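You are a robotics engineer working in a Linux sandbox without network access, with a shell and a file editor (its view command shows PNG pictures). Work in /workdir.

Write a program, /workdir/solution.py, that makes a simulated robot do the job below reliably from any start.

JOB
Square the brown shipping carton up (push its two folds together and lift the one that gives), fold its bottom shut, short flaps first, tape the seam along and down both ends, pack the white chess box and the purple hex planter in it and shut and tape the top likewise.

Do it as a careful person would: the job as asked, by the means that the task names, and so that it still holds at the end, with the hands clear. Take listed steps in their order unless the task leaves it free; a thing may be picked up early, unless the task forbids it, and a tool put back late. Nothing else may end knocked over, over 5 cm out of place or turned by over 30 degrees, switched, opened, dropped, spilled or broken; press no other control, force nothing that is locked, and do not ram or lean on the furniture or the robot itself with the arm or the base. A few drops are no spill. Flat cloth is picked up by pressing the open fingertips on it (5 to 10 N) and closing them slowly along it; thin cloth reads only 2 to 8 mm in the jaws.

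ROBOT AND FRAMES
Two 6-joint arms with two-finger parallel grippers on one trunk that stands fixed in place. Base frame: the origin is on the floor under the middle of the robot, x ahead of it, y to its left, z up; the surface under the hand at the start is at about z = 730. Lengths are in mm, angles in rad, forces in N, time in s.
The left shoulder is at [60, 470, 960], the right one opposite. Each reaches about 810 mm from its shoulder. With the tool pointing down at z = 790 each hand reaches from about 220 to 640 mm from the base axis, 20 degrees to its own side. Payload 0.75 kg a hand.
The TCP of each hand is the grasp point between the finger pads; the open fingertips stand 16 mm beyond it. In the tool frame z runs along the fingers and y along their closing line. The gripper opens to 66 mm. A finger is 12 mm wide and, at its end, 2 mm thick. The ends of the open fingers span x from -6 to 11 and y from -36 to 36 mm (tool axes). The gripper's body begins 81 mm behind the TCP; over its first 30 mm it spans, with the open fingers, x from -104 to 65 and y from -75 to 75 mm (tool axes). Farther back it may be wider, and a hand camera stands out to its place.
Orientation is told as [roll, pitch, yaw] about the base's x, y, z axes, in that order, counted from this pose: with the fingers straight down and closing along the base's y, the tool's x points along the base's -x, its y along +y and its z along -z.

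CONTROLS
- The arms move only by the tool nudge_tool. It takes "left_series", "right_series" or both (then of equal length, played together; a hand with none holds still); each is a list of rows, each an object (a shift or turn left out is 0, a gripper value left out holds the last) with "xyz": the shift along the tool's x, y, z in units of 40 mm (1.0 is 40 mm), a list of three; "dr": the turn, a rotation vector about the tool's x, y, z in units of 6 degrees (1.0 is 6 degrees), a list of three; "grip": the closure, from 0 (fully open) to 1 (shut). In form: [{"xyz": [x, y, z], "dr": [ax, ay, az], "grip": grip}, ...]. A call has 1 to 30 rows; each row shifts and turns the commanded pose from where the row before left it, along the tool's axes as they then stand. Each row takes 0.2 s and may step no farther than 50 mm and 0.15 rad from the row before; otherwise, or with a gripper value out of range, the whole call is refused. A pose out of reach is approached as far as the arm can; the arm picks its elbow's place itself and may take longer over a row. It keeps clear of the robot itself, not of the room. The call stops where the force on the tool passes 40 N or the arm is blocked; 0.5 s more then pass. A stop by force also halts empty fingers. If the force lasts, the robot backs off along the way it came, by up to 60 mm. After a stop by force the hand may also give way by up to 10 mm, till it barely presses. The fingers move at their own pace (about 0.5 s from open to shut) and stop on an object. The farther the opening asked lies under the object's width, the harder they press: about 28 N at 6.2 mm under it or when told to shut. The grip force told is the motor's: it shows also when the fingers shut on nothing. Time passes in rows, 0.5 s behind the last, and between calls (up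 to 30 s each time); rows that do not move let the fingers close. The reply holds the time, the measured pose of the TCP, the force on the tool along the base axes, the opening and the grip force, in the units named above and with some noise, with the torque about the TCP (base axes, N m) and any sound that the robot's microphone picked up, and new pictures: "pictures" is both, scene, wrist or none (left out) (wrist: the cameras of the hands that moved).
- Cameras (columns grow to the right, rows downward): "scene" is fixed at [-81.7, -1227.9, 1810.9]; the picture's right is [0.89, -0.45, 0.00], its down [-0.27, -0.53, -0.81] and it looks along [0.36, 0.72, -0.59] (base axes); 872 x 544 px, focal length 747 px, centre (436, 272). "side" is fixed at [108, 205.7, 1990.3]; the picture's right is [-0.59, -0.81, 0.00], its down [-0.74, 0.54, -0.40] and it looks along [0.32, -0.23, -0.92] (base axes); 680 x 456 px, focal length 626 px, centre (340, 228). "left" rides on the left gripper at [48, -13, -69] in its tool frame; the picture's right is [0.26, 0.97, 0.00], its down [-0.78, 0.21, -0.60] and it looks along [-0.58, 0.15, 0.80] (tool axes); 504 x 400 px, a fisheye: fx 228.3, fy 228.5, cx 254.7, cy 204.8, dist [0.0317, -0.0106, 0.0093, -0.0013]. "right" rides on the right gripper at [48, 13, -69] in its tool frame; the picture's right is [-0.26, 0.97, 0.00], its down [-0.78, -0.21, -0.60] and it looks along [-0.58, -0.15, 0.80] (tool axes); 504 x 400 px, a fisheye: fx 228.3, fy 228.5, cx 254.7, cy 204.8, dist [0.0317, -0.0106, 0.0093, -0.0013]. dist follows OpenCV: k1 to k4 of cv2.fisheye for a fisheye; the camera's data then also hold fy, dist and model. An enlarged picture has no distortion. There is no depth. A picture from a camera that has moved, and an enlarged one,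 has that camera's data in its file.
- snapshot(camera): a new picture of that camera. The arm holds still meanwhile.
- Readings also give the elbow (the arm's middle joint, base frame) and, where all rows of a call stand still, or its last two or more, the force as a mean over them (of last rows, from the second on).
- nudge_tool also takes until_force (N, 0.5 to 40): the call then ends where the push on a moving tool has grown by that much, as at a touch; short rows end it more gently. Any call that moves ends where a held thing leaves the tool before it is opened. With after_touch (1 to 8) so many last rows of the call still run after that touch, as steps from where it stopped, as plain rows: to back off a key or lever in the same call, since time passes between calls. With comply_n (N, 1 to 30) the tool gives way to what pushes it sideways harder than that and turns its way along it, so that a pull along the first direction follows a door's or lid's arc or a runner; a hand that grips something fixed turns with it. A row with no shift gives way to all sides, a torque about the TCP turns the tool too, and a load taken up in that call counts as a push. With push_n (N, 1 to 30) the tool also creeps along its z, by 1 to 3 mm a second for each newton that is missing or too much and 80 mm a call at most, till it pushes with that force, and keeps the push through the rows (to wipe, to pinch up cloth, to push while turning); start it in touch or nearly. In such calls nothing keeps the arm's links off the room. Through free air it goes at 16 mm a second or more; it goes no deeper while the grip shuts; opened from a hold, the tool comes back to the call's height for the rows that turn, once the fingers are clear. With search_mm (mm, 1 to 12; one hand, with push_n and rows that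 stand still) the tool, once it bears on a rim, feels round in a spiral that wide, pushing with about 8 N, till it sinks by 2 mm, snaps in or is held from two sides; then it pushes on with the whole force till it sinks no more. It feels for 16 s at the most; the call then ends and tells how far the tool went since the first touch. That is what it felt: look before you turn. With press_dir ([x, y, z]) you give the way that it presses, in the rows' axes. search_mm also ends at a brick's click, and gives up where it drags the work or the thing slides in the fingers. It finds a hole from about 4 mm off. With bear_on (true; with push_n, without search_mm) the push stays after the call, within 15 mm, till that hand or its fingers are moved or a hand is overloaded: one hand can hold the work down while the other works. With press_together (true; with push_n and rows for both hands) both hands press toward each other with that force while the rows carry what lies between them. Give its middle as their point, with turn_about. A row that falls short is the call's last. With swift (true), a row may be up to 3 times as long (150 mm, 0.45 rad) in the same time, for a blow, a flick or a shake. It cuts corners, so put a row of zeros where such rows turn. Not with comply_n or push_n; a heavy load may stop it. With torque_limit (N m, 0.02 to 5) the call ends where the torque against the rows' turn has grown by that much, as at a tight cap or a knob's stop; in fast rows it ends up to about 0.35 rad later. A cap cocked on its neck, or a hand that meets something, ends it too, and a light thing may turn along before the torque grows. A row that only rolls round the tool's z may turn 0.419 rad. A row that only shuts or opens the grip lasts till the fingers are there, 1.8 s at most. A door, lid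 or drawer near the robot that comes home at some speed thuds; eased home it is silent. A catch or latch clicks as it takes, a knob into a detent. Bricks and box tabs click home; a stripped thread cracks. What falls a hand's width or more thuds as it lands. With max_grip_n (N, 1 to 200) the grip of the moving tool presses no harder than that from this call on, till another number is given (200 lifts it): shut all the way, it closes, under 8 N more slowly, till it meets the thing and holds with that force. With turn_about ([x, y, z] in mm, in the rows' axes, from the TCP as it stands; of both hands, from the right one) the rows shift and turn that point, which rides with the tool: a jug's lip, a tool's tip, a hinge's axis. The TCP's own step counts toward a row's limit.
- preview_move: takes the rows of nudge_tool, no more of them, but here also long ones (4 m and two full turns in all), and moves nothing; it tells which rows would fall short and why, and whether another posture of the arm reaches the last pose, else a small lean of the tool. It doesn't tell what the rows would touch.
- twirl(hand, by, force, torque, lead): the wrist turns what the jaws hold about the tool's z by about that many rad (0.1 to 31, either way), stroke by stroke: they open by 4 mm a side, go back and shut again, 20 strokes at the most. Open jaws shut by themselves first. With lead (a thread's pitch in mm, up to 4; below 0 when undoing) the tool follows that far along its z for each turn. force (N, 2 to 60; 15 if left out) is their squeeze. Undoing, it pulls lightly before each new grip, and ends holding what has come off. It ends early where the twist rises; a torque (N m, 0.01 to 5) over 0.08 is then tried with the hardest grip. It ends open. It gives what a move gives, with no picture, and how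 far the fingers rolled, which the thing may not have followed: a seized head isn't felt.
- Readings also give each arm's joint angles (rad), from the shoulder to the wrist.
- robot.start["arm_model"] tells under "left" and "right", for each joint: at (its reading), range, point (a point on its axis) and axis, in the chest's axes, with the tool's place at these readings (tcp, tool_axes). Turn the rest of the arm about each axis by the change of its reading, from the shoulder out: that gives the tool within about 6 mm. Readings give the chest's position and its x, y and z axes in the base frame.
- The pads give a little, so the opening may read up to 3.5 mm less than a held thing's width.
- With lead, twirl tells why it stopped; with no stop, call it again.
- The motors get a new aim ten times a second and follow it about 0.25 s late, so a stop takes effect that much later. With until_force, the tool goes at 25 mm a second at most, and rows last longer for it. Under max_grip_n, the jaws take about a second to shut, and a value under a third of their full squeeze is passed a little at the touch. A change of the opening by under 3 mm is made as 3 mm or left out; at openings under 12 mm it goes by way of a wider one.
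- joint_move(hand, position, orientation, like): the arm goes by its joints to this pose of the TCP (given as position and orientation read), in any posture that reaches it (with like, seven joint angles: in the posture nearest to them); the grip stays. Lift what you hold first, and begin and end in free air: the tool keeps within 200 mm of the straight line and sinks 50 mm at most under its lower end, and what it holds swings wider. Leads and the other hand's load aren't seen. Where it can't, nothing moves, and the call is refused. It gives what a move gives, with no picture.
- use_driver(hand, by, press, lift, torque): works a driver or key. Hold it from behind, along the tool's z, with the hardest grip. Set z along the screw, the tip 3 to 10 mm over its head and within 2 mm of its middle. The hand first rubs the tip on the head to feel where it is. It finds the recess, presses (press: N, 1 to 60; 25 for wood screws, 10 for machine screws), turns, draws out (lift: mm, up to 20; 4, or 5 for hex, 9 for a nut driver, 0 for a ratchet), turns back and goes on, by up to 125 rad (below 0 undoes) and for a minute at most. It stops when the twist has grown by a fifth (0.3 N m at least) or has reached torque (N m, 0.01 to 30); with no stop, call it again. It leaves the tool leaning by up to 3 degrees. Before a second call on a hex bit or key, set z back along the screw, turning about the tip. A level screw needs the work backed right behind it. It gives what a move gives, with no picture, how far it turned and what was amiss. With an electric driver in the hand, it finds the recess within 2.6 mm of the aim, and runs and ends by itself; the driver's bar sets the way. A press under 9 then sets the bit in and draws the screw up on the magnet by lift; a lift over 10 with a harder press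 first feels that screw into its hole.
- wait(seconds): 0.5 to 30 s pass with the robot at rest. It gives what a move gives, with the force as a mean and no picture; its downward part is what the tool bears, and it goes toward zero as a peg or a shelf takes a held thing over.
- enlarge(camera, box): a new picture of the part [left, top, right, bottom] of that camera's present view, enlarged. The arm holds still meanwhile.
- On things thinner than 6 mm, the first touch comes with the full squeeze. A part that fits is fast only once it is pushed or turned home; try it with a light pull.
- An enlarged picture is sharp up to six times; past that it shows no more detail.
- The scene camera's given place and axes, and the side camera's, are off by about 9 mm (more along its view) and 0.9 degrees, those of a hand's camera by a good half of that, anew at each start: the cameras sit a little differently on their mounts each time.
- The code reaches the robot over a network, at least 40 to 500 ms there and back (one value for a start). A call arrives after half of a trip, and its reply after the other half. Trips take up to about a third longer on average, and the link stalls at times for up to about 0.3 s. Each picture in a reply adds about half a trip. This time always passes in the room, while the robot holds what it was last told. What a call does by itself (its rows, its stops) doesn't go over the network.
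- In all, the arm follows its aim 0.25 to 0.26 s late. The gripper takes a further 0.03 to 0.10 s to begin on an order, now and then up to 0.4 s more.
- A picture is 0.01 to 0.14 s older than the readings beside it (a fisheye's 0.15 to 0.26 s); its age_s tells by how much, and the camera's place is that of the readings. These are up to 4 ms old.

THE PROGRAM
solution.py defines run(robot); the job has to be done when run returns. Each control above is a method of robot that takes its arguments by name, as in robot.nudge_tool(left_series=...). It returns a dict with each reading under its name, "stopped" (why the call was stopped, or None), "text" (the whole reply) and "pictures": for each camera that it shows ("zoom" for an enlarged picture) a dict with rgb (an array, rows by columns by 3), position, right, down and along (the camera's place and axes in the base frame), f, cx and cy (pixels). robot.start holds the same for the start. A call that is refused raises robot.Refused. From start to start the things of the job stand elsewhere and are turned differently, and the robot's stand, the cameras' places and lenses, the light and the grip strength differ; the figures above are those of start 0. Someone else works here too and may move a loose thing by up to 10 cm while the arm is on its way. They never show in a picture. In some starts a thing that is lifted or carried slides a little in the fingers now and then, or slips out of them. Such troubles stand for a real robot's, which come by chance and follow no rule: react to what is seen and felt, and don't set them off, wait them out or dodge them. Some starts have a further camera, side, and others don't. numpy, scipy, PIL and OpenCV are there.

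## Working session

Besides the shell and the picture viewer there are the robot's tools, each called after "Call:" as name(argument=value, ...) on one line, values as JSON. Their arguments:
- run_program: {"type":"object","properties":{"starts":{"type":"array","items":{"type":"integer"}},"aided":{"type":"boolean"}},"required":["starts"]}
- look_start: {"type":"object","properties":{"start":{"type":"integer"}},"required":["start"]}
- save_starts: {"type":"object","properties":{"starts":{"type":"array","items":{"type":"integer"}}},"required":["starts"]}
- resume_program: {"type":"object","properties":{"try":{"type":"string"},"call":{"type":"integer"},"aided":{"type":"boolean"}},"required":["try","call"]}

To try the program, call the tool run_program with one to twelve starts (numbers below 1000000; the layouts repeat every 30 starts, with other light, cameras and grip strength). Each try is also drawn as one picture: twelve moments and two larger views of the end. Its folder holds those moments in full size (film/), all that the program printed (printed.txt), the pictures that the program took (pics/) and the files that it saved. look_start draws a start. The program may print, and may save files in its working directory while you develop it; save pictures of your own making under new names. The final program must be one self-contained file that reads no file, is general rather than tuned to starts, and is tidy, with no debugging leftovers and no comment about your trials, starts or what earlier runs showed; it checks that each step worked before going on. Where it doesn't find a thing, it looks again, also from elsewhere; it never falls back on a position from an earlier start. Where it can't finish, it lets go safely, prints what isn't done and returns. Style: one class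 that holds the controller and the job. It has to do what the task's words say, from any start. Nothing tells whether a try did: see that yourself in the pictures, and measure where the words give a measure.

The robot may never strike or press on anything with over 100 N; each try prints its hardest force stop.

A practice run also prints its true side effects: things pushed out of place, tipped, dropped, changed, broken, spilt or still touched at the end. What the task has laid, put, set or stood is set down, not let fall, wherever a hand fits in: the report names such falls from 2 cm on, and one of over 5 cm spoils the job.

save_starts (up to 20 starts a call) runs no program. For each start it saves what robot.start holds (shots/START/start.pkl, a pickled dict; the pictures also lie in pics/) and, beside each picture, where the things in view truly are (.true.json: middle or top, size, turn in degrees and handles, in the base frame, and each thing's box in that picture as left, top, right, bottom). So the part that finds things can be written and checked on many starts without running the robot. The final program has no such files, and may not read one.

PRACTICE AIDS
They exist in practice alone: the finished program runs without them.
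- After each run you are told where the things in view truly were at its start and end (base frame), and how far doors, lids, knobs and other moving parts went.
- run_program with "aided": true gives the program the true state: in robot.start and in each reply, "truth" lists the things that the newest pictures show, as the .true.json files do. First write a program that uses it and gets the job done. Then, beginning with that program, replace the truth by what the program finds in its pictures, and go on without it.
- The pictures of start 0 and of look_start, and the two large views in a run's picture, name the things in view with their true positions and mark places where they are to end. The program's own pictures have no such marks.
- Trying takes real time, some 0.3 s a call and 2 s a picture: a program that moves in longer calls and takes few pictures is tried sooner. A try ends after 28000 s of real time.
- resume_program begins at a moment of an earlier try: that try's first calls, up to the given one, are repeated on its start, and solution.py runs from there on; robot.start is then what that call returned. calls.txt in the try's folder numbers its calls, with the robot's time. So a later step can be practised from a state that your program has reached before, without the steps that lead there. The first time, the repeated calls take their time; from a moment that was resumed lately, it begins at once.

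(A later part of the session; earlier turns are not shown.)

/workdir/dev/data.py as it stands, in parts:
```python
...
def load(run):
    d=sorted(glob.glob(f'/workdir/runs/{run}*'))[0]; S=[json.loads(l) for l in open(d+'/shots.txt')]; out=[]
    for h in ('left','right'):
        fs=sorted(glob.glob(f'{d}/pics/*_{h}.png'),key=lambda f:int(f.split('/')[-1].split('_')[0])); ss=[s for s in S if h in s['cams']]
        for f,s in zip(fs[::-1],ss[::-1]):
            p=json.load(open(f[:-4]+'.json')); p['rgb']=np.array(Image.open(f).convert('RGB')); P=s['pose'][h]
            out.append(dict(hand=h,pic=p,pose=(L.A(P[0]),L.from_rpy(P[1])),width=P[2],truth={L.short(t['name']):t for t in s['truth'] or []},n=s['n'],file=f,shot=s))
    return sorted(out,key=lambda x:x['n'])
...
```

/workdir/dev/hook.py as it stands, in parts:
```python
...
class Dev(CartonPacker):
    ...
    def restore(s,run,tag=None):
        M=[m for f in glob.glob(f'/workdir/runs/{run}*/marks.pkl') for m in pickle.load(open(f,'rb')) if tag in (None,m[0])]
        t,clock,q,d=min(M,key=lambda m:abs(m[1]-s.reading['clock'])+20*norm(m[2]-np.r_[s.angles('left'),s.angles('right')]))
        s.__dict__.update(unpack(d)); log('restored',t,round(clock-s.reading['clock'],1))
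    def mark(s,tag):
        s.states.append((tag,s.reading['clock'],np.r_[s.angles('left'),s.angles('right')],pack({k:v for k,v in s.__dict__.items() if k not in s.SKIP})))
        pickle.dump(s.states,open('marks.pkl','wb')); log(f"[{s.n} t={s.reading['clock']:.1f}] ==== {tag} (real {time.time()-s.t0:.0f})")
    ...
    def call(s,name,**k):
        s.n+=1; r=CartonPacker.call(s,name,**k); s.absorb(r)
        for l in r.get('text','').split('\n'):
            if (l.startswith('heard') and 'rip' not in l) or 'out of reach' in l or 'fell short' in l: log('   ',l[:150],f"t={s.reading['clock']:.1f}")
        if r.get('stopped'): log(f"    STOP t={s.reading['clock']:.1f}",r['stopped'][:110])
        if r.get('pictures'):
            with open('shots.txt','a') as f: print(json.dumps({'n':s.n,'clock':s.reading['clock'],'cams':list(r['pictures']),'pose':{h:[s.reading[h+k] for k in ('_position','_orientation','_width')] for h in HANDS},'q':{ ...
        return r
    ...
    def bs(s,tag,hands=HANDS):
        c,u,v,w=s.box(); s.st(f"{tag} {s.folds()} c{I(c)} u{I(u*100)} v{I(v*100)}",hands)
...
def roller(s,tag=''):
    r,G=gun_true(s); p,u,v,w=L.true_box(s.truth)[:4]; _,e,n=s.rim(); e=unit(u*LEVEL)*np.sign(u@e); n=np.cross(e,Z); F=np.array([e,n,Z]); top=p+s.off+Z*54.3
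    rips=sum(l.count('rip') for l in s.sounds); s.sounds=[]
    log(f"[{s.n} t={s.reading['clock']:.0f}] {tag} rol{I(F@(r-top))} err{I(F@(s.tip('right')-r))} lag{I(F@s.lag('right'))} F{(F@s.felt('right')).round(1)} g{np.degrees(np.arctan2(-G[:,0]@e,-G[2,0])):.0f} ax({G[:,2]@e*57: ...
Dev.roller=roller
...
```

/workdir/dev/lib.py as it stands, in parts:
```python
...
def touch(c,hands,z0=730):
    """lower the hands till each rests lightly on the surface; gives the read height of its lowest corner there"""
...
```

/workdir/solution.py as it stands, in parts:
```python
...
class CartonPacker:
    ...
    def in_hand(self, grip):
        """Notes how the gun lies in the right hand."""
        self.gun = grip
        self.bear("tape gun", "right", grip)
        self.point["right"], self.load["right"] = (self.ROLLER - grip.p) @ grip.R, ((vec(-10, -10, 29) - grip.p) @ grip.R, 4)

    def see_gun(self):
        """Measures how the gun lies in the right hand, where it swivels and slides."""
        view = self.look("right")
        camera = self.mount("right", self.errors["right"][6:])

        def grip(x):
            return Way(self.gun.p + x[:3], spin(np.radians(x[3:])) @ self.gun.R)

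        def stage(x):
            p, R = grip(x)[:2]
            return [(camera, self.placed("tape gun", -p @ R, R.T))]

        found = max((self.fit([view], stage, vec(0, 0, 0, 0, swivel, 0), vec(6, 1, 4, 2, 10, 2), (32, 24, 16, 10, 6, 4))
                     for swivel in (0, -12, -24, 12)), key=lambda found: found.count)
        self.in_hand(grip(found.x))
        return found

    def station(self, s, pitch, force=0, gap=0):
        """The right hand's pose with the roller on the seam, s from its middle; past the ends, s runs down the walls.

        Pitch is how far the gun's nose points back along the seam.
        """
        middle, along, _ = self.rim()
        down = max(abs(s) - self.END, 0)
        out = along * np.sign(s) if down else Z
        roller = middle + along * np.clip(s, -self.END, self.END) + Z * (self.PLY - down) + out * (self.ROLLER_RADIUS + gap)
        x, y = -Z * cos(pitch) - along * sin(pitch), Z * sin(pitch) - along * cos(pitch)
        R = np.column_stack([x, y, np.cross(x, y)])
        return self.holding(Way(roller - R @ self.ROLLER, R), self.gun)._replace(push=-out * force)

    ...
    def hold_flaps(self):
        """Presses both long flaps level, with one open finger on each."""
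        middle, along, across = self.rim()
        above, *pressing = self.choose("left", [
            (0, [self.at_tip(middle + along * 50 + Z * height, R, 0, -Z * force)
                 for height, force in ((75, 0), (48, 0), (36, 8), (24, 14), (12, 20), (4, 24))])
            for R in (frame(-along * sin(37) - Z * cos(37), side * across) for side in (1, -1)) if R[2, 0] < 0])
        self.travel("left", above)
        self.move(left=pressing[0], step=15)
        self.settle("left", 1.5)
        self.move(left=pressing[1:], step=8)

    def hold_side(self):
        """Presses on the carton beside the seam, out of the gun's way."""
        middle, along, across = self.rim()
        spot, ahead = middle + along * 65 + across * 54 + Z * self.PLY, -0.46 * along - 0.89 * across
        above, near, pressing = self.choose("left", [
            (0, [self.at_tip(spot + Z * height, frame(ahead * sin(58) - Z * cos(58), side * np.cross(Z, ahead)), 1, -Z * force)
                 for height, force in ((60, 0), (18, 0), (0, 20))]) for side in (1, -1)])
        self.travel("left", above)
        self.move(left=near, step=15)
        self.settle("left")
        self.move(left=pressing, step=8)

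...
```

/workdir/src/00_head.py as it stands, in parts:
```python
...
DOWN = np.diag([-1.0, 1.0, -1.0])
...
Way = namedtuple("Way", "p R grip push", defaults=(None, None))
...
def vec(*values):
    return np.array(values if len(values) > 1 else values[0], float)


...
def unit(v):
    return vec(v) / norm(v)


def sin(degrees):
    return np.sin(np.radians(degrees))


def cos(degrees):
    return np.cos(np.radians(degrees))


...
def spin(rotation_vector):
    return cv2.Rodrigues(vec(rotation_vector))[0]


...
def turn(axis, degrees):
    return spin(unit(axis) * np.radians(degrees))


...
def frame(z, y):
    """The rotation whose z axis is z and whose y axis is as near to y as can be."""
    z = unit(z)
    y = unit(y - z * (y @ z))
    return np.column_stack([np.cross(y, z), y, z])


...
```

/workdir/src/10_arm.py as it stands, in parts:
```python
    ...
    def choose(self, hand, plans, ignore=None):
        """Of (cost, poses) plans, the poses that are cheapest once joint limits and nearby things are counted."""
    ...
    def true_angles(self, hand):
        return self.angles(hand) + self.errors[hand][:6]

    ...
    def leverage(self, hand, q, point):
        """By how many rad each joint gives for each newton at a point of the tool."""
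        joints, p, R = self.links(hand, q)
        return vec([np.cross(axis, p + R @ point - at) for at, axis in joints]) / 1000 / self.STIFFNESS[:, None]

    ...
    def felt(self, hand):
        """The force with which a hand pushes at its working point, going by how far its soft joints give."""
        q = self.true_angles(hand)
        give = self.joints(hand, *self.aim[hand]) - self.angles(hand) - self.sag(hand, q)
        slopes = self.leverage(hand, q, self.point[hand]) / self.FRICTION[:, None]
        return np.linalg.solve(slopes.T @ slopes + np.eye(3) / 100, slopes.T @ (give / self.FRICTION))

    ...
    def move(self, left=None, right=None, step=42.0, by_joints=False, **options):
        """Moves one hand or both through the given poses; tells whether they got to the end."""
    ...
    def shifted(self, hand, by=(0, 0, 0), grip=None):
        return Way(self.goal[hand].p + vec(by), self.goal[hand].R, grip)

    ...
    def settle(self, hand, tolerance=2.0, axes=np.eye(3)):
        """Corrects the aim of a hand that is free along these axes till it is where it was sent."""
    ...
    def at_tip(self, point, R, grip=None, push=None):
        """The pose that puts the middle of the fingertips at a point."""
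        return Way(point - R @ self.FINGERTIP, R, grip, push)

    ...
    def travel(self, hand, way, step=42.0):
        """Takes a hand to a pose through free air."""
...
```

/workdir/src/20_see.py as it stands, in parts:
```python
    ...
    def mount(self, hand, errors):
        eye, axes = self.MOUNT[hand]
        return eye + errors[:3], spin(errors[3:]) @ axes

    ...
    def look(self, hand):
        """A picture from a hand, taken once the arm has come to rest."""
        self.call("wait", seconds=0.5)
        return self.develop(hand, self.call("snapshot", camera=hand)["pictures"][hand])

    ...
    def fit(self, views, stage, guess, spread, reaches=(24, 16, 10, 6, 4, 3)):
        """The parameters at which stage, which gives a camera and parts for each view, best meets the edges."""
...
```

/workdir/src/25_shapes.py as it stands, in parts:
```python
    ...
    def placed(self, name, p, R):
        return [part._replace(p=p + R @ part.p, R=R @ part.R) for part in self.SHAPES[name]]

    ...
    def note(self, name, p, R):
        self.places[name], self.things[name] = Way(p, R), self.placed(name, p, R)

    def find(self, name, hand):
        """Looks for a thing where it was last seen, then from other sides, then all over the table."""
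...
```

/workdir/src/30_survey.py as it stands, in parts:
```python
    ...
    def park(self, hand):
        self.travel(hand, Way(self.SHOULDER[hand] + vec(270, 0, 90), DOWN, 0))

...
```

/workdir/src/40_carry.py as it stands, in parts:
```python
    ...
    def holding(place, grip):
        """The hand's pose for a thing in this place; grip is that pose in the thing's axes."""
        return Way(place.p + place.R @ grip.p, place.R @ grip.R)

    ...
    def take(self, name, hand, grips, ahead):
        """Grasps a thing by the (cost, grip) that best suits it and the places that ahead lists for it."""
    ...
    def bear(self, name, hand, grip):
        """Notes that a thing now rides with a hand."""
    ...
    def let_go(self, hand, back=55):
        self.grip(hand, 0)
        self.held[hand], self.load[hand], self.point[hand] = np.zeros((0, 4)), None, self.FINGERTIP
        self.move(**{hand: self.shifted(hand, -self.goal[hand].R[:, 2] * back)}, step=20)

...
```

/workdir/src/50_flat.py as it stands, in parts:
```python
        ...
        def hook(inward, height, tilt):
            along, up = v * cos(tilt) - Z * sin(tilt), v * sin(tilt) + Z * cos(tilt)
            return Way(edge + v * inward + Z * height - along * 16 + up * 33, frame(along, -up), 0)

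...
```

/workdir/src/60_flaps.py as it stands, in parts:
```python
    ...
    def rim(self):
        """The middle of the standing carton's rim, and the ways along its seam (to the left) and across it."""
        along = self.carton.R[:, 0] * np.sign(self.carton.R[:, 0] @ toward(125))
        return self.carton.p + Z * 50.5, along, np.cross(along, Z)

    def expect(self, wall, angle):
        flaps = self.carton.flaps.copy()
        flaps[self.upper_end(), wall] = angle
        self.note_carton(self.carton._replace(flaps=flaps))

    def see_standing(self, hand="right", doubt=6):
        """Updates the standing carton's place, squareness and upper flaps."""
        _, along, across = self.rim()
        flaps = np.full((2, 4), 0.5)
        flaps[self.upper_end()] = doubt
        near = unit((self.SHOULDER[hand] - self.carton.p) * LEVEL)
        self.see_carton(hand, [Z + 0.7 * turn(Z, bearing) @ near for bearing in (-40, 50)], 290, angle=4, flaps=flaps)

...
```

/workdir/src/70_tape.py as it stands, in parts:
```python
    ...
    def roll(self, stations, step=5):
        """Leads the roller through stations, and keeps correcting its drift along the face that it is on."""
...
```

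```bash
cd /workdir; tools/l
```

```text
# 075_start2
restored held 0.0
[265 466] (-130, -30, 0, 40) rol(-156,6,-7) err(1,2,-8) lag(-6,-6,-5) F[ 0.5  0.8 -2.9] g-33 ax(0,-1) w22.0 c(351,-119) B[93 96 85 91]
   give [  9. -20.  11. -43.  -8. -11.] [ 0.   -1.88 -1.36 16.16  0.31  2.16]
[266 468] (-150, -55, 0, 30) rol(-156,-3,-25) err(4,5,-4) lag(1,-1,-12) F[-0.  -0.2 -1.3] g-58 ax(-1,-2) w22.0 c(351,-119) B[93 96 85 91]
   give [ -1.  16. -13. -40.  -6.   1.] [ 0.   -1.83 -0.97 19.84  2.14  4.21]
[267 470] (-150, -55, 0, 12) rol(-135,-3,-37) err(4,4,-7) lag(-1,0,3) F[ 0.4  0.7 -2.1] g-59 ax(-0,-1) w22.0 c(351,-119) B[93 96 85 91]
   give [  7. -21.   6. -39. -13. -15.] [ 0.   -1.79 -0.94 19.36  2.6   4.3 ]
[268 471] (-150, -55, 0, 3) rol(-129,-2,-34) err(5,3,-6) lag(0,-1,0) F[ 0.4  0.6 -2. ] g-59 ax(0,-1) w22.0 c(351,-119) B[93 96 85 91]
   give [  7. -18.   4. -40. -12. -16.] [ 0.   -1.77 -0.95 19.3   2.66  4.29]
[269 472] (-150, -55, 0.6) rol(-122,-4,-34) err(4,6,-6) lag(-2,-1,-1) F[ 0.7  0.4 -1.9] g-59 ax(-1,-2) w22.0 c(351,-119) B[93 96 85 91]
[270 473] (-150, -55, 1.2) rol(-123,-3,-34) err(4,5,-6) lag(-2,-2,-1) F[ 1.2  0.2 -1.8] g-59 ax(-1,-2) w22.0 c(351,-119) B[93 96 85 91]
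[271 474] (-150, -55, 1.6) rol(-122,-4,-33) err(4,6,-6) lag(-3,-1,-1) F[ 1.7 -0.2 -1.5] g-59 ax(-1,-2) w22.0 c(351,-119) B[93 96 85 91]
[272 475] (-150, -55, 2) rol(-122,-4,-33) err(4,6,-5) lag(-2,-1,-2) F[ 2.1 -0.1 -1.7] g-59 ax(-1,-2) w22.0 c(351,-119) B[93 96 85 91] RIP
[273 476] (-150, -55, 2.4) rol(-123,0,-33) err(5,3,-5) lag(-3,-1,-2) F[ 2.3 -0.  -1.8] g-59 ax(0,-2) w22.0 c(351,-119) B[93 96 85 91]
[274 477] (-150, -55, 2.8) rol(-122,-2,-35) err(5,4,-4) lag(-3,-1,-2) F[ 2.9 -0.1 -1.9] g-59 ax(0,-2) w22.0 c(351,-119) B[93 97 85 91]
   give [ 31.  -8.   1. -43.   6.  -1.]
[275 478] (-156, -55, 2.8) rol(-122,-2,-39) err(4,3,-4) lag(-3,0,-4) F[ 2.9  0.5 -2.4] g-59 ax(0,-2) w22.0 c(351,-119) B[93 97 85 91]
[276 479] (-162, -55, 2.8) rol(-122,-2,-47) err(4,2,-4) lag(-3,1,-2) F[ 2.9  0.8 -2.6] g-59 ax(0,-2) w22.0 c(351,-119) B[93 97 85 91] RIP
[277 480] (-168, -55, 2.8) rol(-123,-2,-56) err(5,3,-3) lag(-3,1,0) F[ 2.8  0.8 -2.6] g-58 ax(0,-2) w22.0 c(351,-119) B[93 97 85 91]
[278 482] (-174, -55, 2.8) rol(-122,-2,-59) err(4,3,-5) lag(-3,0,0) F[ 2.9  0.7 -2.5] g-59 ax(0,-2) w22.0 c(351,-119) B[93 97 85 91]
[279 483] (-180, -55, 2.8) rol(-123,-2,-69) err(4,3,-3) lag(-3,0,0) F[ 2.9  0.7 -2.5] g-58 ax(0,-2) w22.0 c(351,-119) B[93 97 85 91]
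[280 484] (-186, -55, 2.8) rol(-123,-2,-75) err(5,3,-3) lag(-3,0,0) F[ 3.   0.6 -2.5] g-58 ax(0,-2) w22.0 c(351,-119) B[93 97 85 91]
[281 487] (-150, -55, 2.8) rol(-123,0,-41) err(6,2,-4) lag(-4,0,4) F[ 2.9 -0.2 -1.9] g-59 ax(0,-2) w22.0 c(351,-119) B[93 97 85 91]
[282 488] (-144, -55, 2.8) rol(-122,-1,-35) err(5,2,-3) lag(-4,0,2) F[ 2.9 -0.6 -1.6] g-58 ax(0,-2) w22.0 c(351,-119) B[93 97 85 91] RIP
[283 489] (-138, -55, 2.8) rol(-122,-2,-28) err(6,4,-2) lag(-4,0,1) F[ 2.9 -0.5 -1.7] g-58 ax(-0,-2) w22.0 c(351,-119) B[93 97 85 91]
[284 490] (-132, -55, 2.8) rol(-122,-3,-21) err(6,4,-1) lag(-5,0,-1) F[ 2.8 -0.6 -1.7] g-58 ax(-0,-2) w22.0 c(351,-119) B[93 97 85 91]
[285 491] (-126, -55, 2.8) rol(-122,-3,-15) err(6,4,-1) lag(-5,0,-1) F[ 2.8 -0.4 -1.8] g-58 ax(-0,-2) w22.0 c(351,-119) B[93 97 85 91] RIP
[286 493] (-120, -55, 2.8) rol(-122,-3,-10) err(6,4,-1) lag(-4,0,1) F[ 2.9 -0.6 -1.6] g-58 ax(-0,-2) w22.0 c(351,-119) B[93 97 85 91]
[287 494] (-114, -55, 2.8) rol(-119,-4,3) err(6,4,-2) lag(-8,1,-6) F[ 2.5  0.2 -2.3] g-59 ax(-1,-2) w22.0 c(351,-119) B[93 97 85 91]
   give [ 28. -13. -14. -50.  -1.   0.]
[288 495] (-112, -50, 0, 6) rol(-129,-2,-8) err(5,3,-3) lag(-3,1,8) F[ 0.2 -0.3 -1.7] g-53 ax(-1,-2) w22.0 c(351,-119) B[93 97 85 91]
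[289 500] (-108, -20, 0, 8) rol(-112,-10,17) err(5,8,-6) lag(0,4,10) F[ 0.3 -0.1 -2. ] g-21 ax(-4,-1) w22.0 c(351,-119) B[93 97 84 91]
[290 503] (-95, 8, 0, 8) rol(-100,-9,22) err(-2,2,-8) lag(8,8,7) F[-0.3  0.9 -1.4] g8 ax(-2,1) w22.0 c(351,-119) B[93 97 84 91]
  gun 0.72/41 p(-85,-26,25) tilt47 err(4,5,-3) rot(-1,0,-1) lag(-1,12,7)
[293 506] (-95, 8, 0, 3) rol(-95,-4,20) err(-4,5,-2) lag(5,0,-2) F[0.2 0.1 0.9] g8 ax(-3,-0) w22.0 c(351,-119) B[93 97 84 91]
   give [-6. -6. 14. 12. -3. -6.]
[294 508] (-95, 10, 1) rol(-95,-1,19) err(-3,2,-3) lag(4,-1,-3) F[-0.3  1.9 -4.2] g10 ax(-1,-1) w22.0 c(351,-119) B[93 97 85 91]
[295 509] (-95, 10, 2) rol(-93,-2,18) err(-4,3,-2) lag(2,0,-3) F[ 0.1  0.4 -3.7] g10 ax(-1,-1) w22.0 c(351,-119) B[93 97 85 91]
[296 510] (-95, 10, 3) rol(-90,-3,17) err(-5,2,-2) lag(1,2,-2) F[ 0.2  1.  -4.7] g10 ax(-1,-1) w22.0 c(351,-119) B[93 97 86 91]
[297 511] (-95, 10, 4) rol(-91,-3,17) err(-4,1,-2) lag(0,2,-2) F[ 0.2  0.5 -4.9] g10 ax(0,-1) w22.0 c(351,-119) B[93 97 86 91]
[298 512] (-95, 10, 5) rol(-88,-7,15) err(-5,4,-1) lag(-2,4,-1) F[ 0.1  1.4 -6.4] g10 ax(-1,-0) w22.0 c(351,-119) B[93 97 87 91]
   give [ 6. 19.  7. 12. 11.  8.]
[299 513] (-88, 10, 5) rol(-82,-5,13) err(-4,2,-2) lag(-1,4,2) F[ 0.1  1.2 -5. ] g10 ax(-1,0) w22.0 c(351,-119) B[93 97 89 91]
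[300 514] (-80, 10, 5) rol(-75,-3,12) err(-4,2,-1) lag(0,1,2) F[ 0.2  0.4 -3.8] g10 ax(1,0) w22.0 c(351,-119) B[93 97 90 91]
[301 516] (-72, 10, 5) rol(-67,-2,12) err(-4,2,-1) lag(0,0,3) F[ 0.2  0.3 -3.6] g10 ax(-1,0) w22.0 c(351,-119) B[93 97 90 91]
[302 517] (-64, 10, 5) rol(-59,-1,12) err(-6,1,-2) lag(1,1,3) F[ 0.3  0.1 -3. ] g10 ax(-1,0) w22.0 c(351,-119) B[93 97 90 91]
[303 518] (-56, 10, 5) rol(-48,-1,12) err(-6,2,-1) lag(-1,-1,2) F[ 0.2 -0.1 -3.1] g9 ax(0,0) w22.0 c(351,-119) B[93 97 90 91]
[304 519] (-48, 10, 5) rol(-42,-5,12) err(-6,3,-2) lag(1,1,3) F[ 0.2  0.5 -2.5] g10 ax(-1,1) w22.0 c(351,-119) B[93 97 90 91]
[305 520] (-40, 10, 5) rol(-33,-5,12) err(-5,4,-1) lag(-2,1,2) F[ 0.1  1.6 -4.6] g10 ax(-1,1) w22.0 c(351,-119) B[93 97 90 91]
[306 522] (-32, 10, 5) rol(-26,0,14) err(-6,2,-2) lag(0,-2,1) F[ 0.2  0.7 -4.8] g10 ax(0,0) w22.0 c(351,-119) B[93 97 89 91]
[307 523] (-24, 10, 5) rol(-18,0,14) err(-6,1,-2) lag(1,-1,1) F[ 0.3  0.7 -4.2] g10 ax(0,0) w22.0 c(351,-119) B[93 97 89 91]
    heard: snap t=524.2
[308 524] (-16, 10, 5) rol(-10,-3,12) err(-6,3,-2) lag(1,-1,3) F[ 0.4  0.5 -3. ] g10 ax(-1,1) w22.0 c(351,-119) B[93 97 90 91]
[309 525] (-8, 10, 5) rol(-4,-2,12) err(-4,3,-2) lag(0,-2,3) F[ 0.4  0.4 -2.7] g10 ax(-2,1) w22.0 c(351,-119) B[93 97 90 91]
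   give [ 7. 18.  1. 17.  6. 22.]
[310 526.7] ==== half (real 89)
[310 526.7] end (real 89)
```

```bash
cd /workdir; cat >> dev/hook.py <<'E'
def zoom(s,cam,p,size):
    P=s.call('snapshot',camera=cam)['pictures'][cam]; d=np.array([P[k] for k in ('right','down','along')])@(vec(p)-P['position']); u=vec(P['cx'],P['cy'])+P['f']*d[:2]/d[2]; r=P['f']*size/d[2]
    s.call('enlarge',camera=cam,box=[int(a) for a in (u[0]-r,u[1]-r*.75,u[0]+r,u[1]+r*.75)])
Dev.zoom=zoom
E
cat > tests/t.py <<'E'
def test(c):
    c.restore('075_start2','half'); c.zoom('scene',c.rim()[0],170); c.call('snapshot',camera='right')
    c.roll([(-8,10,f) for f in (6,7,8,9,10,12)])
    c.roll([(s,10,9) for s in range(-16,-113,-8)]); c.zoom('scene',c.rim()[0],170)
    c.roll([(s,10,9) for s in range(-96,0,12)]); c.zoom('scene',c.rim()[0],170); c.mark('half')
E
tools/build tests/t.py
```

```text
1422 solution.py
```

Call:
resume_program(try="075_start2", call=310, aided=true)

```text
start 2: the program ran to its end; ended at 565 s after 34 calls; force stops 0; side effects: order carton back bottom is still touched; order gun is still touched; picture: runs/076_start2/film.png
truly, at the start (base frame, mm): brown shipping carton middle [385.0, -88.0, 732.0], turned -100.0 degrees; white chess box middle [536.0, 98.0, 749.0], turned -46.0 degrees; brown shipping carton inside top [341.0, -80.0, 803.0], turned -100.0 degrees; purple hex planter middle [477.0, 228.0, 751.0], turned -63.0 degrees; brown shipping carton back wall middle [361.0, -225.0, 741.0], turned to 178.0 degrees (shut 90.0, open 0.0); brown shipping carton back bottom flap middle [276.0, -211.0, 741.0], turned to 0.0 degrees (shut 90.0, open 0.0); brown shipping carton back top flap middle [447.0, -240.0, 741.0], turned to 0.0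 degrees (shut 90.0, open 0.0); brown shipping carton right bottom flap middle [274.0, -246.0, 734.0], turned to -0.0 degrees (shut 90.0, open 0.0); brown shipping carton left wall middle [391.0, -53.0, 738.0], turned to 2.0 degrees (shut 90.0, open 0.0); brown shipping carton front bottom flap middle [300.0, -73.0, 732.0], turned to 0.0 degrees (shut 90.0, open 0.0); brown shipping carton front top flap middle [470.0, -102.0, 732.0], turned to 0.0 degrees (shut 90.0, open 0.0); brown shipping carton left bottom flap middle [310.0, -39.0, 738.0], turned to 0.0 degrees (shut 90.0, open 0.0); brown shipping carton left top flap middle [472.0, -67.0, 738.0], turned to 0.0 degrees (shut 90.0, open 0.0); carton leaflet middle [779.0, -173.0, 863.0], turned -94.0 degrees
truly, at the end (base frame, mm): brown shipping carton middle [302.0, -171.0, 851.0], turned -41.0 degrees; white chess box middle [508.0, 184.0, 749.0], turned -91.0 degrees; brown shipping carton inside top [349.0, -117.0, 896.0], turned -41.0 degrees; purple hex planter middle [293.0, 188.0, 751.0], turned -65.0 degrees; brown shipping carton left bottom flap middle [297.0, -72.0, 895.0], turned to 94.7 degrees (shut 90.0, open 0.0); blue tape gun middle [370.0, -139.0, 1063.0], turned -55.0 degrees; brown shipping carton front bottom flap middle [326.0, -144.0, 902.0], turned to 90.5 degrees (shut 90.0, open 0.0); brown shipping carton back bottom flap middle [376.0, -93.0, 902.0], turned to 90.8 degrees (shut 90.0, open 0.0); brown shipping carton left wall middle [271.0, -48.0, 851.0], turned to 88.2 degrees (shut 90.0, open 0.0); brown shipping carton back wall middle [400.0, -66.0, 851.0], turned to 91.8 degrees (shut 90.0, open 0.0); brown shipping carton right bottom flap middle [405.0, -165.0, 892.0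], turned to 100.6 degrees (shut 90.0, open 0.0); brown shipping carton left top flap middle [271.0, -48.0, 769.0], turned to 0.1 degrees (shut 90.0, open 0.0); brown shipping carton front top flap middle [302.0, -171.0, 765.0], turned to 0.1 degrees (shut 90.0, open 0.0); brown shipping carton right wall middle [431.0, -189.0, 851.0], turned to 88.2 degrees (shut 90.0, open 0.0)
truly, parts that move: brown shipping carton back wall turns from 90 (shut) to 0 (open) degrees: 178 at the start, 91.8 to 178 on the way, 91.8 at the end; brown shipping carton back bottom flap turns from 90 (shut) to 0 (open) degrees: 0 at the start, 0 to 90.8 on the way, 90.8 at the end; brown shipping carton back top flap turns from 90 (shut) to 0 (open) degrees: 0 at the start, 0 to 0 on the way, 0 at the end; brown shipping carton right bottom flap turns from 90 (shut) to 0 (open) degrees: -0 at the start, -0 to 100.6 on the way, 100.6 at the end; brown shipping carton left wall turns from 90 (shut) to 0 (open) degrees: 2 at the start, 2 to 88.2 on the way, 88.2 at the end; brown shipping carton front bottom flap turns from 90 (shut) to 0 (open) degrees: 0 at the start, 0 to 90.5 on the way, 90.5 at the end; brown shipping carton front top flap turns from 90 (shut) to 0 (open) degrees: 0 at the start, 0 to 1 on the way, 0.1 at the end; brown shipping carton left bottom flap turns from 90 (shut) to 0 (open) degrees: 0 at the start, 0 to 94.7 on the way, 94.7 at the end
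```

```bash
cd /workdir; tools/l | sed 's/ err([-0-9,]*)//; s/ c(3[0-9,-]*)//'; tools/mont.py L zoom -c 3 -w 620
```

```text
# 076_start2
restored half 0.0
[314 529] (-8, 10, 6) rol(-1,-1,12) lag(-1,-2,3) F[ 0.4  1.6 -6.4] g10 ax(-1,1) w22.0 B[93 97 90 91]
[315 530] (-8, 10, 7) rol(-2,-2,12) lag(-1,-2,3) F[ 0.3  1.7 -7.4] g10 ax(-2,1) w22.0 B[93 98 90 91] RIP
[316 531] (-8, 10, 8) rol(1,-3,11) lag(-2,-2,4) F[ 0.2  1.8 -9.1] g9 ax(-3,1) w22.0 B[93 98 90 91]
[317 532] (-8, 10, 9) rol(3,-4,11) lag(-3,0,3) F[  0.1   2.7 -12.4] g9 ax(-2,1) w22.0 B[93 98 90 91]
[318 533] (-8, 10, 10) rol(2,-5,12) lag(-4,1,3) F[ -0.    3.2 -13.7] g9 ax(-2,1) w22.0 B[93 98 90 91]
[319 534] (-8, 10, 12) rol(1,-7,12) lag(-4,3,3) F[ -0.1   3.4 -15.6] g9 ax(-2,1) w22.0 B[93 98 90 91]
[320 535] (-16, 10, 9) rol(-8,-6,12) lag(2,2,3) F[ -0.2   4.6 -14.4] g8 ax(-3,1) w22.0 B[94 98 90 91]
[321 537] (-24, 10, 9) rol(-14,-1,11) lag(-1,1,3) F[ -0.2   4.3 -14.6] g8 ax(1,0) w21.7 B[94 98 90 91]
[322 538] (-32, 10, 9) rol(-20,-5,12) lag(-1,1,4) F[ -0.3   3.2 -12.5] g7 ax(-2,1) w21.7 B[94 98 90 91] RIP
[323 539] (-40, 10, 9) rol(-32,-6,11) lag(1,2,4) F[ -0.2   3.1 -11.6] g7 ax(-3,1) w21.7 B[94 98 90 91]
[324 540] (-48, 10, 9) rol(-40,-6,11) lag(2,2,4) F[ -0.2   2.9 -11.4] g7 ax(-1,1) w21.7 B[94 98 90 91] RIP
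[325 542] (-56, 10, 9) rol(-46,-4,11) lag(-2,0,4) F[ -0.2   2.9 -12. ] g7 ax(-3,1) w21.7 B[94 98 90 91]
[326 543] (-64, 10, 9) rol(-54,2,11) lag(0,-3,4) F[ -0.1   2.  -10.8] g7 ax(1,0) w21.7 B[94 98 90 91] RIP
[327 544] (-72, 10, 9) rol(-62,-2,11) lag(-1,-3,3) F[ -0.2   2.6 -11.3] g7 ax(-3,1) w21.7 B[94 98 90 91]
[328 545] (-80, 10, 9) rol(-72,-3,12) lag(2,-2,3) F[ -0.2   2.4 -10.5] g8 ax(-3,1) w21.7 B[94 99 90 91] RIP
[329 546] (-88, 10, 9) rol(-79,-3,12) lag(1,-1,4) F[-0.1  1.5 -8.9] g8 ax(-1,1) w21.7 B[94 99 90 91]
[330 548] (-96, 10, 9) rol(-88,-4,12) lag(2,2,4) F[-0.3  2.  -9.2] g8 ax(-1,1) w21.7 B[94 99 90 91] RIP
[331 549] (-104, 10, 9) rol(-93,-4,11) lag(-2,2,4) F[-0.4  2.2 -9. ] g7 ax(-1,1) w21.7 B[94 99 90 91]
[333 551] (-112, 10, 9) rol(20,20,15) lag(-135,-22,-15) F[ 0.7  1.9 -4.6] g-11 ax(-2,-2) w21.7 B[94 99 90 91] RIP
[335 554] (-96, 10, 9) rol(-75,-22,12) lag(-6,14,4) F[-0.6  2.5 -9.4] g5 ax(-3,1) w22.0 B[94 99 90 91] RIP
[336 555] (-84, 10, 9) rol(-84,-15,11) lag(13,7,4) F[ -0.5   3.9 -13.9] g7 ax(-1,1) w22.0 B[94 99 90 91]
[337 556] (-72, 10, 9) rol(-70,-12,12) lag(9,2,4) F[  0.1   2.1 -11.1] g9 ax(1,2) w22.0 B[94 99 90 91] RIP
[338 558] (-60, 10, 9) rol(-53,-11,12) lag(3,0,4) F[ 0.2  0.5 -8.6] g9 ax(-2,2) w22.0 B[94 99 90 91] RIP
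[339 559] (-48, 10, 9) rol(-41,-11,11) lag(1,1,5) F[ 0.3  0.8 -7.4] g9 ax(-0,2) w22.0 B[94 100 90 91] RIP
[340 561] (-36, 10, 9) rol(-25,-11,12) lag(0,1,4) F[ 0.3  1.9 -9.4] g9 ax(1,2) w22.0 B[94 100 90 91] RIP
[341 562] (-24, 10, 9) rol(-14,-9,12) lag(0,0,4) F[ 0.3  1.9 -8.2] g9 ax(1,2) w22.0 B[94 100 90 91] RIP
[343 564] (-12, 10, 9) rol(0,-8,12) lag(-1,-2,4) F[ 0.4  0.4 -5. ] g8 ax(2,2) w21.7 B[95 100 90 91]
[342 563.6] ==== half (real 57)
[342 563.6] end (real 57)
/workdir/runs/076_start2 3 (1860, 386)
```

View /workdir/view/a.png

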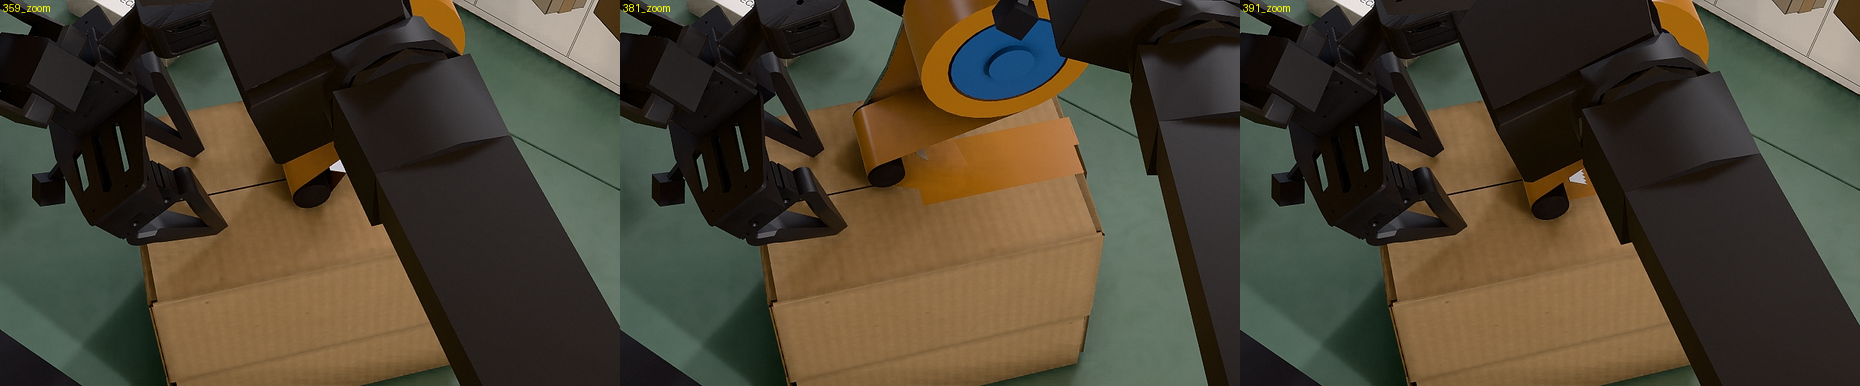

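```bash
cd /workdir
cat > src/70_tape.py <<'E'

    # ------------------------------------------------------------------ the tape

    END = LENGTH / 2 + PLY

    def take_gun(self):
        """Grasps the gun by the front of its handle and lifts it; gives the hand's pose at the table."""
        self.find("tape gun", "right")
        grips = [(3 * abs(skew) + 2 * abs(tilt - 32),
                  Way(vec(-78, -25.6, 27), turn(Z, skew) @ turn(Y, -tilt) @ DOWN @ turn(Z, 180)))
                 for skew in range(-12, 13, 2) for tilt in (24, 28, 32, 36)]
        grip, lifted = self.take("tape gun", "right", grips, lambda place: [(0, [Way(place.p + Z * 110, place.R)])])
        home = self.goal["right"]
        self.in_hand(grip)
        self.move(right=lifted, step=12)
        self.see_gun()
        return home

    def put_gun(self, home):
        """Lays the gun down, nose first, where it was taken from."""
        self.travel("right", Way(home.p + Z * 110, home.R), 25)
        self.move(right=Way(home.p - Z * 3, home.R), step=8)
        self.note("tape gun", *self.places["tape gun"][:2])
        self.let_go("right")

    def in_hand(self, grip):
        """Notes how the gun lies in the right hand."""
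        self.gun = grip
        self.bear("tape gun", "right", grip)
        self.point["right"], self.load["right"] = (self.ROLLER - grip.p) @ grip.R, ((Z * 29 - grip.p) @ grip.R, 1)

    def see_gun(self):
        """Measures how the gun lies in the right hand, where it swivels and slides."""
        view = self.look("right")
        camera = self.mount("right", self.errors["right"][6:])

        def grip(x):
            return Way(self.gun.p + x[:3], spin(np.radians(x[3:])) @ self.gun.R)

        def stage(x):
            p, R = grip(x)[:2]
            return [(camera, self.placed("tape gun", -p @ R, R.T))]

        found = max((self.fit([view], stage, vec(0, 0, 0, 0, swivel, 0), vec(6, 1, 4, 2, 10, 2), (32, 24, 16, 10, 6, 4))
                     for swivel in (0, -12, -24, 12)), key=lambda found: found.count)
        self.in_hand(grip(found.x))
        return found

    def station(self, s, pitch, force=0, gap=0, aside=0):
        """The right hand's pose with the roller on the seam, s from its middle; past the ends, s runs down the walls.

        Pitch is how far the gun's nose points back along the seam.
        """
        middle, along, across = self.rim()
        down = max(abs(s) - self.END, 0)
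        out = along * np.sign(s) if down else Z
        roller = (middle + along * np.clip(s, -self.END, self.END) + across * aside + Z * (self.PLY - down)
                  + out * (self.ROLLER_RADIUS + gap))
        x, y = -Z * cos(pitch) - along * sin(pitch), Z * sin(pitch) - along * cos(pitch)
        R = np.column_stack([x, y, np.cross(x, y)])
        return self.holding(Way(roller - R @ self.ROLLER, R), self.gun)._replace(push=-out * force)

    def hover(self, *stations):
        """Takes the roller through stations (s, pitch, gap) that lie off the card."""
        self.move(right=[self.station(s, pitch, 0, gap) for s, pitch, gap in stations], step=12)

    def approach(self, s, pitch, aside=0):
        """Brings the roller close over a station; gives the force that is felt there without a touch."""
        self.see_gun()
        self.move(right=self.station(s, pitch, 0, 14, aside), step=12)
        self.settle("right")
        self.move(right=self.station(s, pitch, 0, 9, aside), step=5)
        return self.felt("right")

    def roll(self, start, end, pitch, force, idle, aside=0):
        """Rolls along one face with an even force; tells how often tape was heard coming off the roll."""
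        self.sounds = []
        for s in [start] * 3 + [None] + list(np.linspace(start, end, int(abs(end - start) / 12) + 2)[1:]):
            if s is None or (s == start and self.rips()):
                continue
            way = self.station(s, pitch, force, 0, aside)
            if not self.move(right=way, step=5):
                break
            inward, lag = unit(way.push), self.lag("right")
            softness = 1000 * self.STIFFNESS @ (self.leverage("right", self.true_angles("right"), self.point["right"]) @ inward) ** 2
            lack = force - (self.felt("right") - idle) @ inward
            self.trim["right"] = np.clip(self.trim["right"] + 0.6 * (lag + inward * (0.7 * softness * lack - lag @ inward)), -25, 25)
            self.roller(f"{s:.0f}")
        return self.rips()

    def rips(self):
        return sum(sound.count("rip") for sound in self.sounds)

    def hold_flaps(self):
        """Presses both long flaps level, with one open finger on each."""
        middle, along, across = self.rim()
        above, *pressing = self.choose("left", [
            (0, [self.at_tip(middle + along * 50 + Z * height, R, 0, -Z * force)
                 for height, force in ((75, 0), (48, 0), (36, 8), (24, 14), (12, 20), (4, 26))])
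            for R in (frame(-along * sin(37) - Z * cos(37), side * across) for side in (1, -1)) if R[2, 0] < 0])
        self.travel("left", above)
        self.move(left=pressing[0], step=15)
        self.settle("left", 1.5)
        self.move(left=pressing[1:], step=8)
        for wall in (2, 3):
            self.expect(wall, 89)

    def hold_side(self):
        """Presses on the carton beside the seam, out of the gun's way."""
        middle, along, across = self.rim()
        spot, ahead = middle + along * 65 + across * 54 + Z * self.PLY, -0.46 * along - 0.89 * across
        above, near, pressing = self.choose("left", [
            (0, [self.at_tip(spot + Z * height, frame(ahead * sin(58) - Z * cos(58), side * np.cross(Z, ahead)), 1, -Z * force)
                 for height, force in ((60, 0), (18, 0), (0, 20))]) for side in (1, -1)])
        self.move(left=[self.shifted("left", by) for by in (Z * 10, Z * 50 + along * 50)], step=15)
        self.travel("left", above)
        self.move(left=near, step=15)
        self.settle("left")
        self.move(left=pressing, step=8)

    def tape(self):
        self.travel("right", self.station(-125, -45, 0, 60), 25)
        self.hover((-165, -55, 25))
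        a = self.roll(-165, -117, -55, 3, self.approach(-165, -55))
        self.hover((-115, -55, 8), (-109, -45, 22), (-108, -25, 22), (-95, 10, 22))
        idle = self.approach(-95, 10)
        b = self.roll(-95, 2, 10, 10, idle)
        self.mark(f"half {a} {b}")
        self.hold_side()
        self.bs("side")
        c = self.roll(14, 100, 10, 10, idle)
        self.hover((100, 10, 14), (108, 40, 22), (109, 55, 22), (117, 58, 18))
        d = self.roll(117, 165, 58, 3, self.approach(117, 58))
        self.mark(f"whole {c} {d}")
        for pitch in (48, 40, 34, 28, 22):
            self.move(right=self.station(165, pitch, 1.5), step=8)
            self.roller(f"cut {pitch}")
        self.hover((165, 35, 25), (109, 35, 40), (100, 25, 70))
        self.roller("off")
E
python3 - <<'E'
p='dev/hook.py'; s=open(p).read()
s=s.replace("""rips=sum(l.count('rip') for l in s.sounds); s.sounds=[]""","""rips=s.rips()""").replace("""{'RIP'*rips}""","""R{rips}""")
open(p,'w').write(s)
E
cat > tests/t.py <<'E'
def test(c):
    c.restore('073_start2')
    c.park('right'); c.see_standing('left'); c.hold_flaps(); c.see_standing(); c.mark('held')
    home=c.take_gun(); c.call('snapshot',camera='scene'); c.mark('gun')
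    c.tape(); c.put_gun(home); c.find('tape gun','right')
    c.move(left=c.shifted('left',Z*70)); c.see_standing('left'); c.see_standing(); c.zoom('scene',c.rim()[0],170); c.mark('taped')
E
tools/build tests/t.py
```

```text
1476 solution.py
```

Call:
resume_program(try="073_start2", call=213, aided=true)

```text
start 2: the program ran to its end; ended at 607 s after 126 calls; force stops 0; side effects: none; picture: runs/077_start2/film.png
truly, at the start (base frame, mm): brown shipping carton middle [385.0, -88.0, 732.0], turned -100.0 degrees; white chess box middle [536.0, 98.0, 749.0], turned -46.0 degrees; brown shipping carton inside top [341.0, -80.0, 803.0], turned -100.0 degrees; purple hex planter middle [477.0, 228.0, 751.0], turned -63.0 degrees; brown shipping carton back wall middle [361.0, -225.0, 741.0], turned to 178.0 degrees (shut 90.0, open 0.0); brown shipping carton back bottom flap middle [276.0, -211.0, 741.0], turned to 0.0 degrees (shut 90.0, open 0.0); brown shipping carton back top flap middle [447.0, -240.0, 741.0], turned to 0.0 degrees (shut 90.0, open 0.0); brown shipping carton right bottom flap middle [274.0, -246.0, 734.0], turned to -0.0 degrees (shut 90.0, open 0.0); brown shipping carton left wall middle [391.0, -53.0, 738.0], turned to 2.0 degrees (shut 90.0, open 0.0); brown shipping carton front bottom flap middle [300.0, -73.0, 732.0], turned to 0.0 degrees (shut 90.0, open 0.0); brown shipping carton front top flap middle [470.0, -102.0, 732.0], turned to 0.0 degrees (shut 90.0, open 0.0); brown shipping carton left bottom flap middle [310.0, -39.0, 738.0], turned to 0.0 degrees (shut 90.0, open 0.0); brown shipping carton left top flap middle [472.0, -67.0, 738.0], turned to 0.0 degrees (shut 90.0, open 0.0);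 carton leaflet middle [779.0, -173.0, 863.0], turned -94.0 degrees
truly, at the end (base frame, mm): brown shipping carton middle [337.0, -232.0, 851.0], turned -28.0 degrees; white chess box middle [508.0, 184.0, 749.0], turned -91.0 degrees; brown shipping carton inside top [371.0, -169.0, 896.0], turned -28.0 degrees; purple hex planter middle [293.0, 188.0, 751.0], turned -65.0 degrees; brown shipping carton front bottom flap middle [354.0, -201.0, 902.0], turned to 91.0 degrees (shut 90.0, open 0.0); brown shipping carton left bottom flap middle [308.0, -136.0, 891.0], turned to 102.1 degrees (shut 90.0, open 0.0); brown shipping carton right bottom flap middle [436.0, -202.0, 890.0], turned to 103.2 degrees (shut 90.0, open 0.0); brown shipping carton back bottom flap middle [390.0, -138.0, 901.0], turned to 91.1 degrees (shut 90.0, open 0.0); brown shipping carton left wall middle [278.0, -119.0, 851.0], turned to 89.0 degrees (shut 90.0, open 0.0); brown shipping carton right wall middle [466.0, -219.0, 851.0], turned to 89.0 degrees (shut 90.0, open 0.0); brown shipping carton back wall middle [407.0, -106.0, 851.0], turned to 91.0 degrees (shut 90.0, open 0.0); brown shipping carton left top flap middle [278.0, -119.0, 769.0], turned to 0.1 degrees (shut 90.0, open 0.0); brown shipping carton front top flap middle [338.0, -232.0, 765.0], turned to 0.5 degrees (shut 90.0, open 0.0); brown shipping carton right top flap middle [466.0, -219.0, 769.0], turned to 0.1 degrees (shut 90.0, open 0.0)
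truly, parts that move: brown shipping carton back wall turns from 90 (shut) to 0 (open) degrees: 178 at the start, 91 to 178 on the way, 91 at the end; brown shipping carton back bottom flap turns from 90 (shut) to 0 (open) degrees: 0 at the start, 0 to 91.2 on the way, 91.1 at the end; brown shipping carton back top flap turns from 90 (shut) to 0 (open) degrees: 0 at the start, -1.3 to 1.3 on the way, -0.5 at the end; brown shipping carton right bottom flap turns from 90 (shut) to 0 (open) degrees: -0 at the start, -0 to 105 on the way, 103.2 at the end; brown shipping carton left wall turns from 90 (shut) to 0 (open) degrees: 2 at the start, 2 to 89 on the way, 89 at the end; brown shipping carton front bottom flap turns from 90 (shut) to 0 (open) degrees: 0 at the start, 0 to 91.1 on the way, 91 at the end; brown shipping carton front top flap turns from 90 (shut) to 0 (open) degrees: 0 at the start, -0.9 to 1.5 on the way, 0.5 at the end; brown shipping carton left bottom flap turns from 90 (shut) to 0 (open) degrees: 0 at the start, 0 to 103.5 on the way, 102.1 at the end
```

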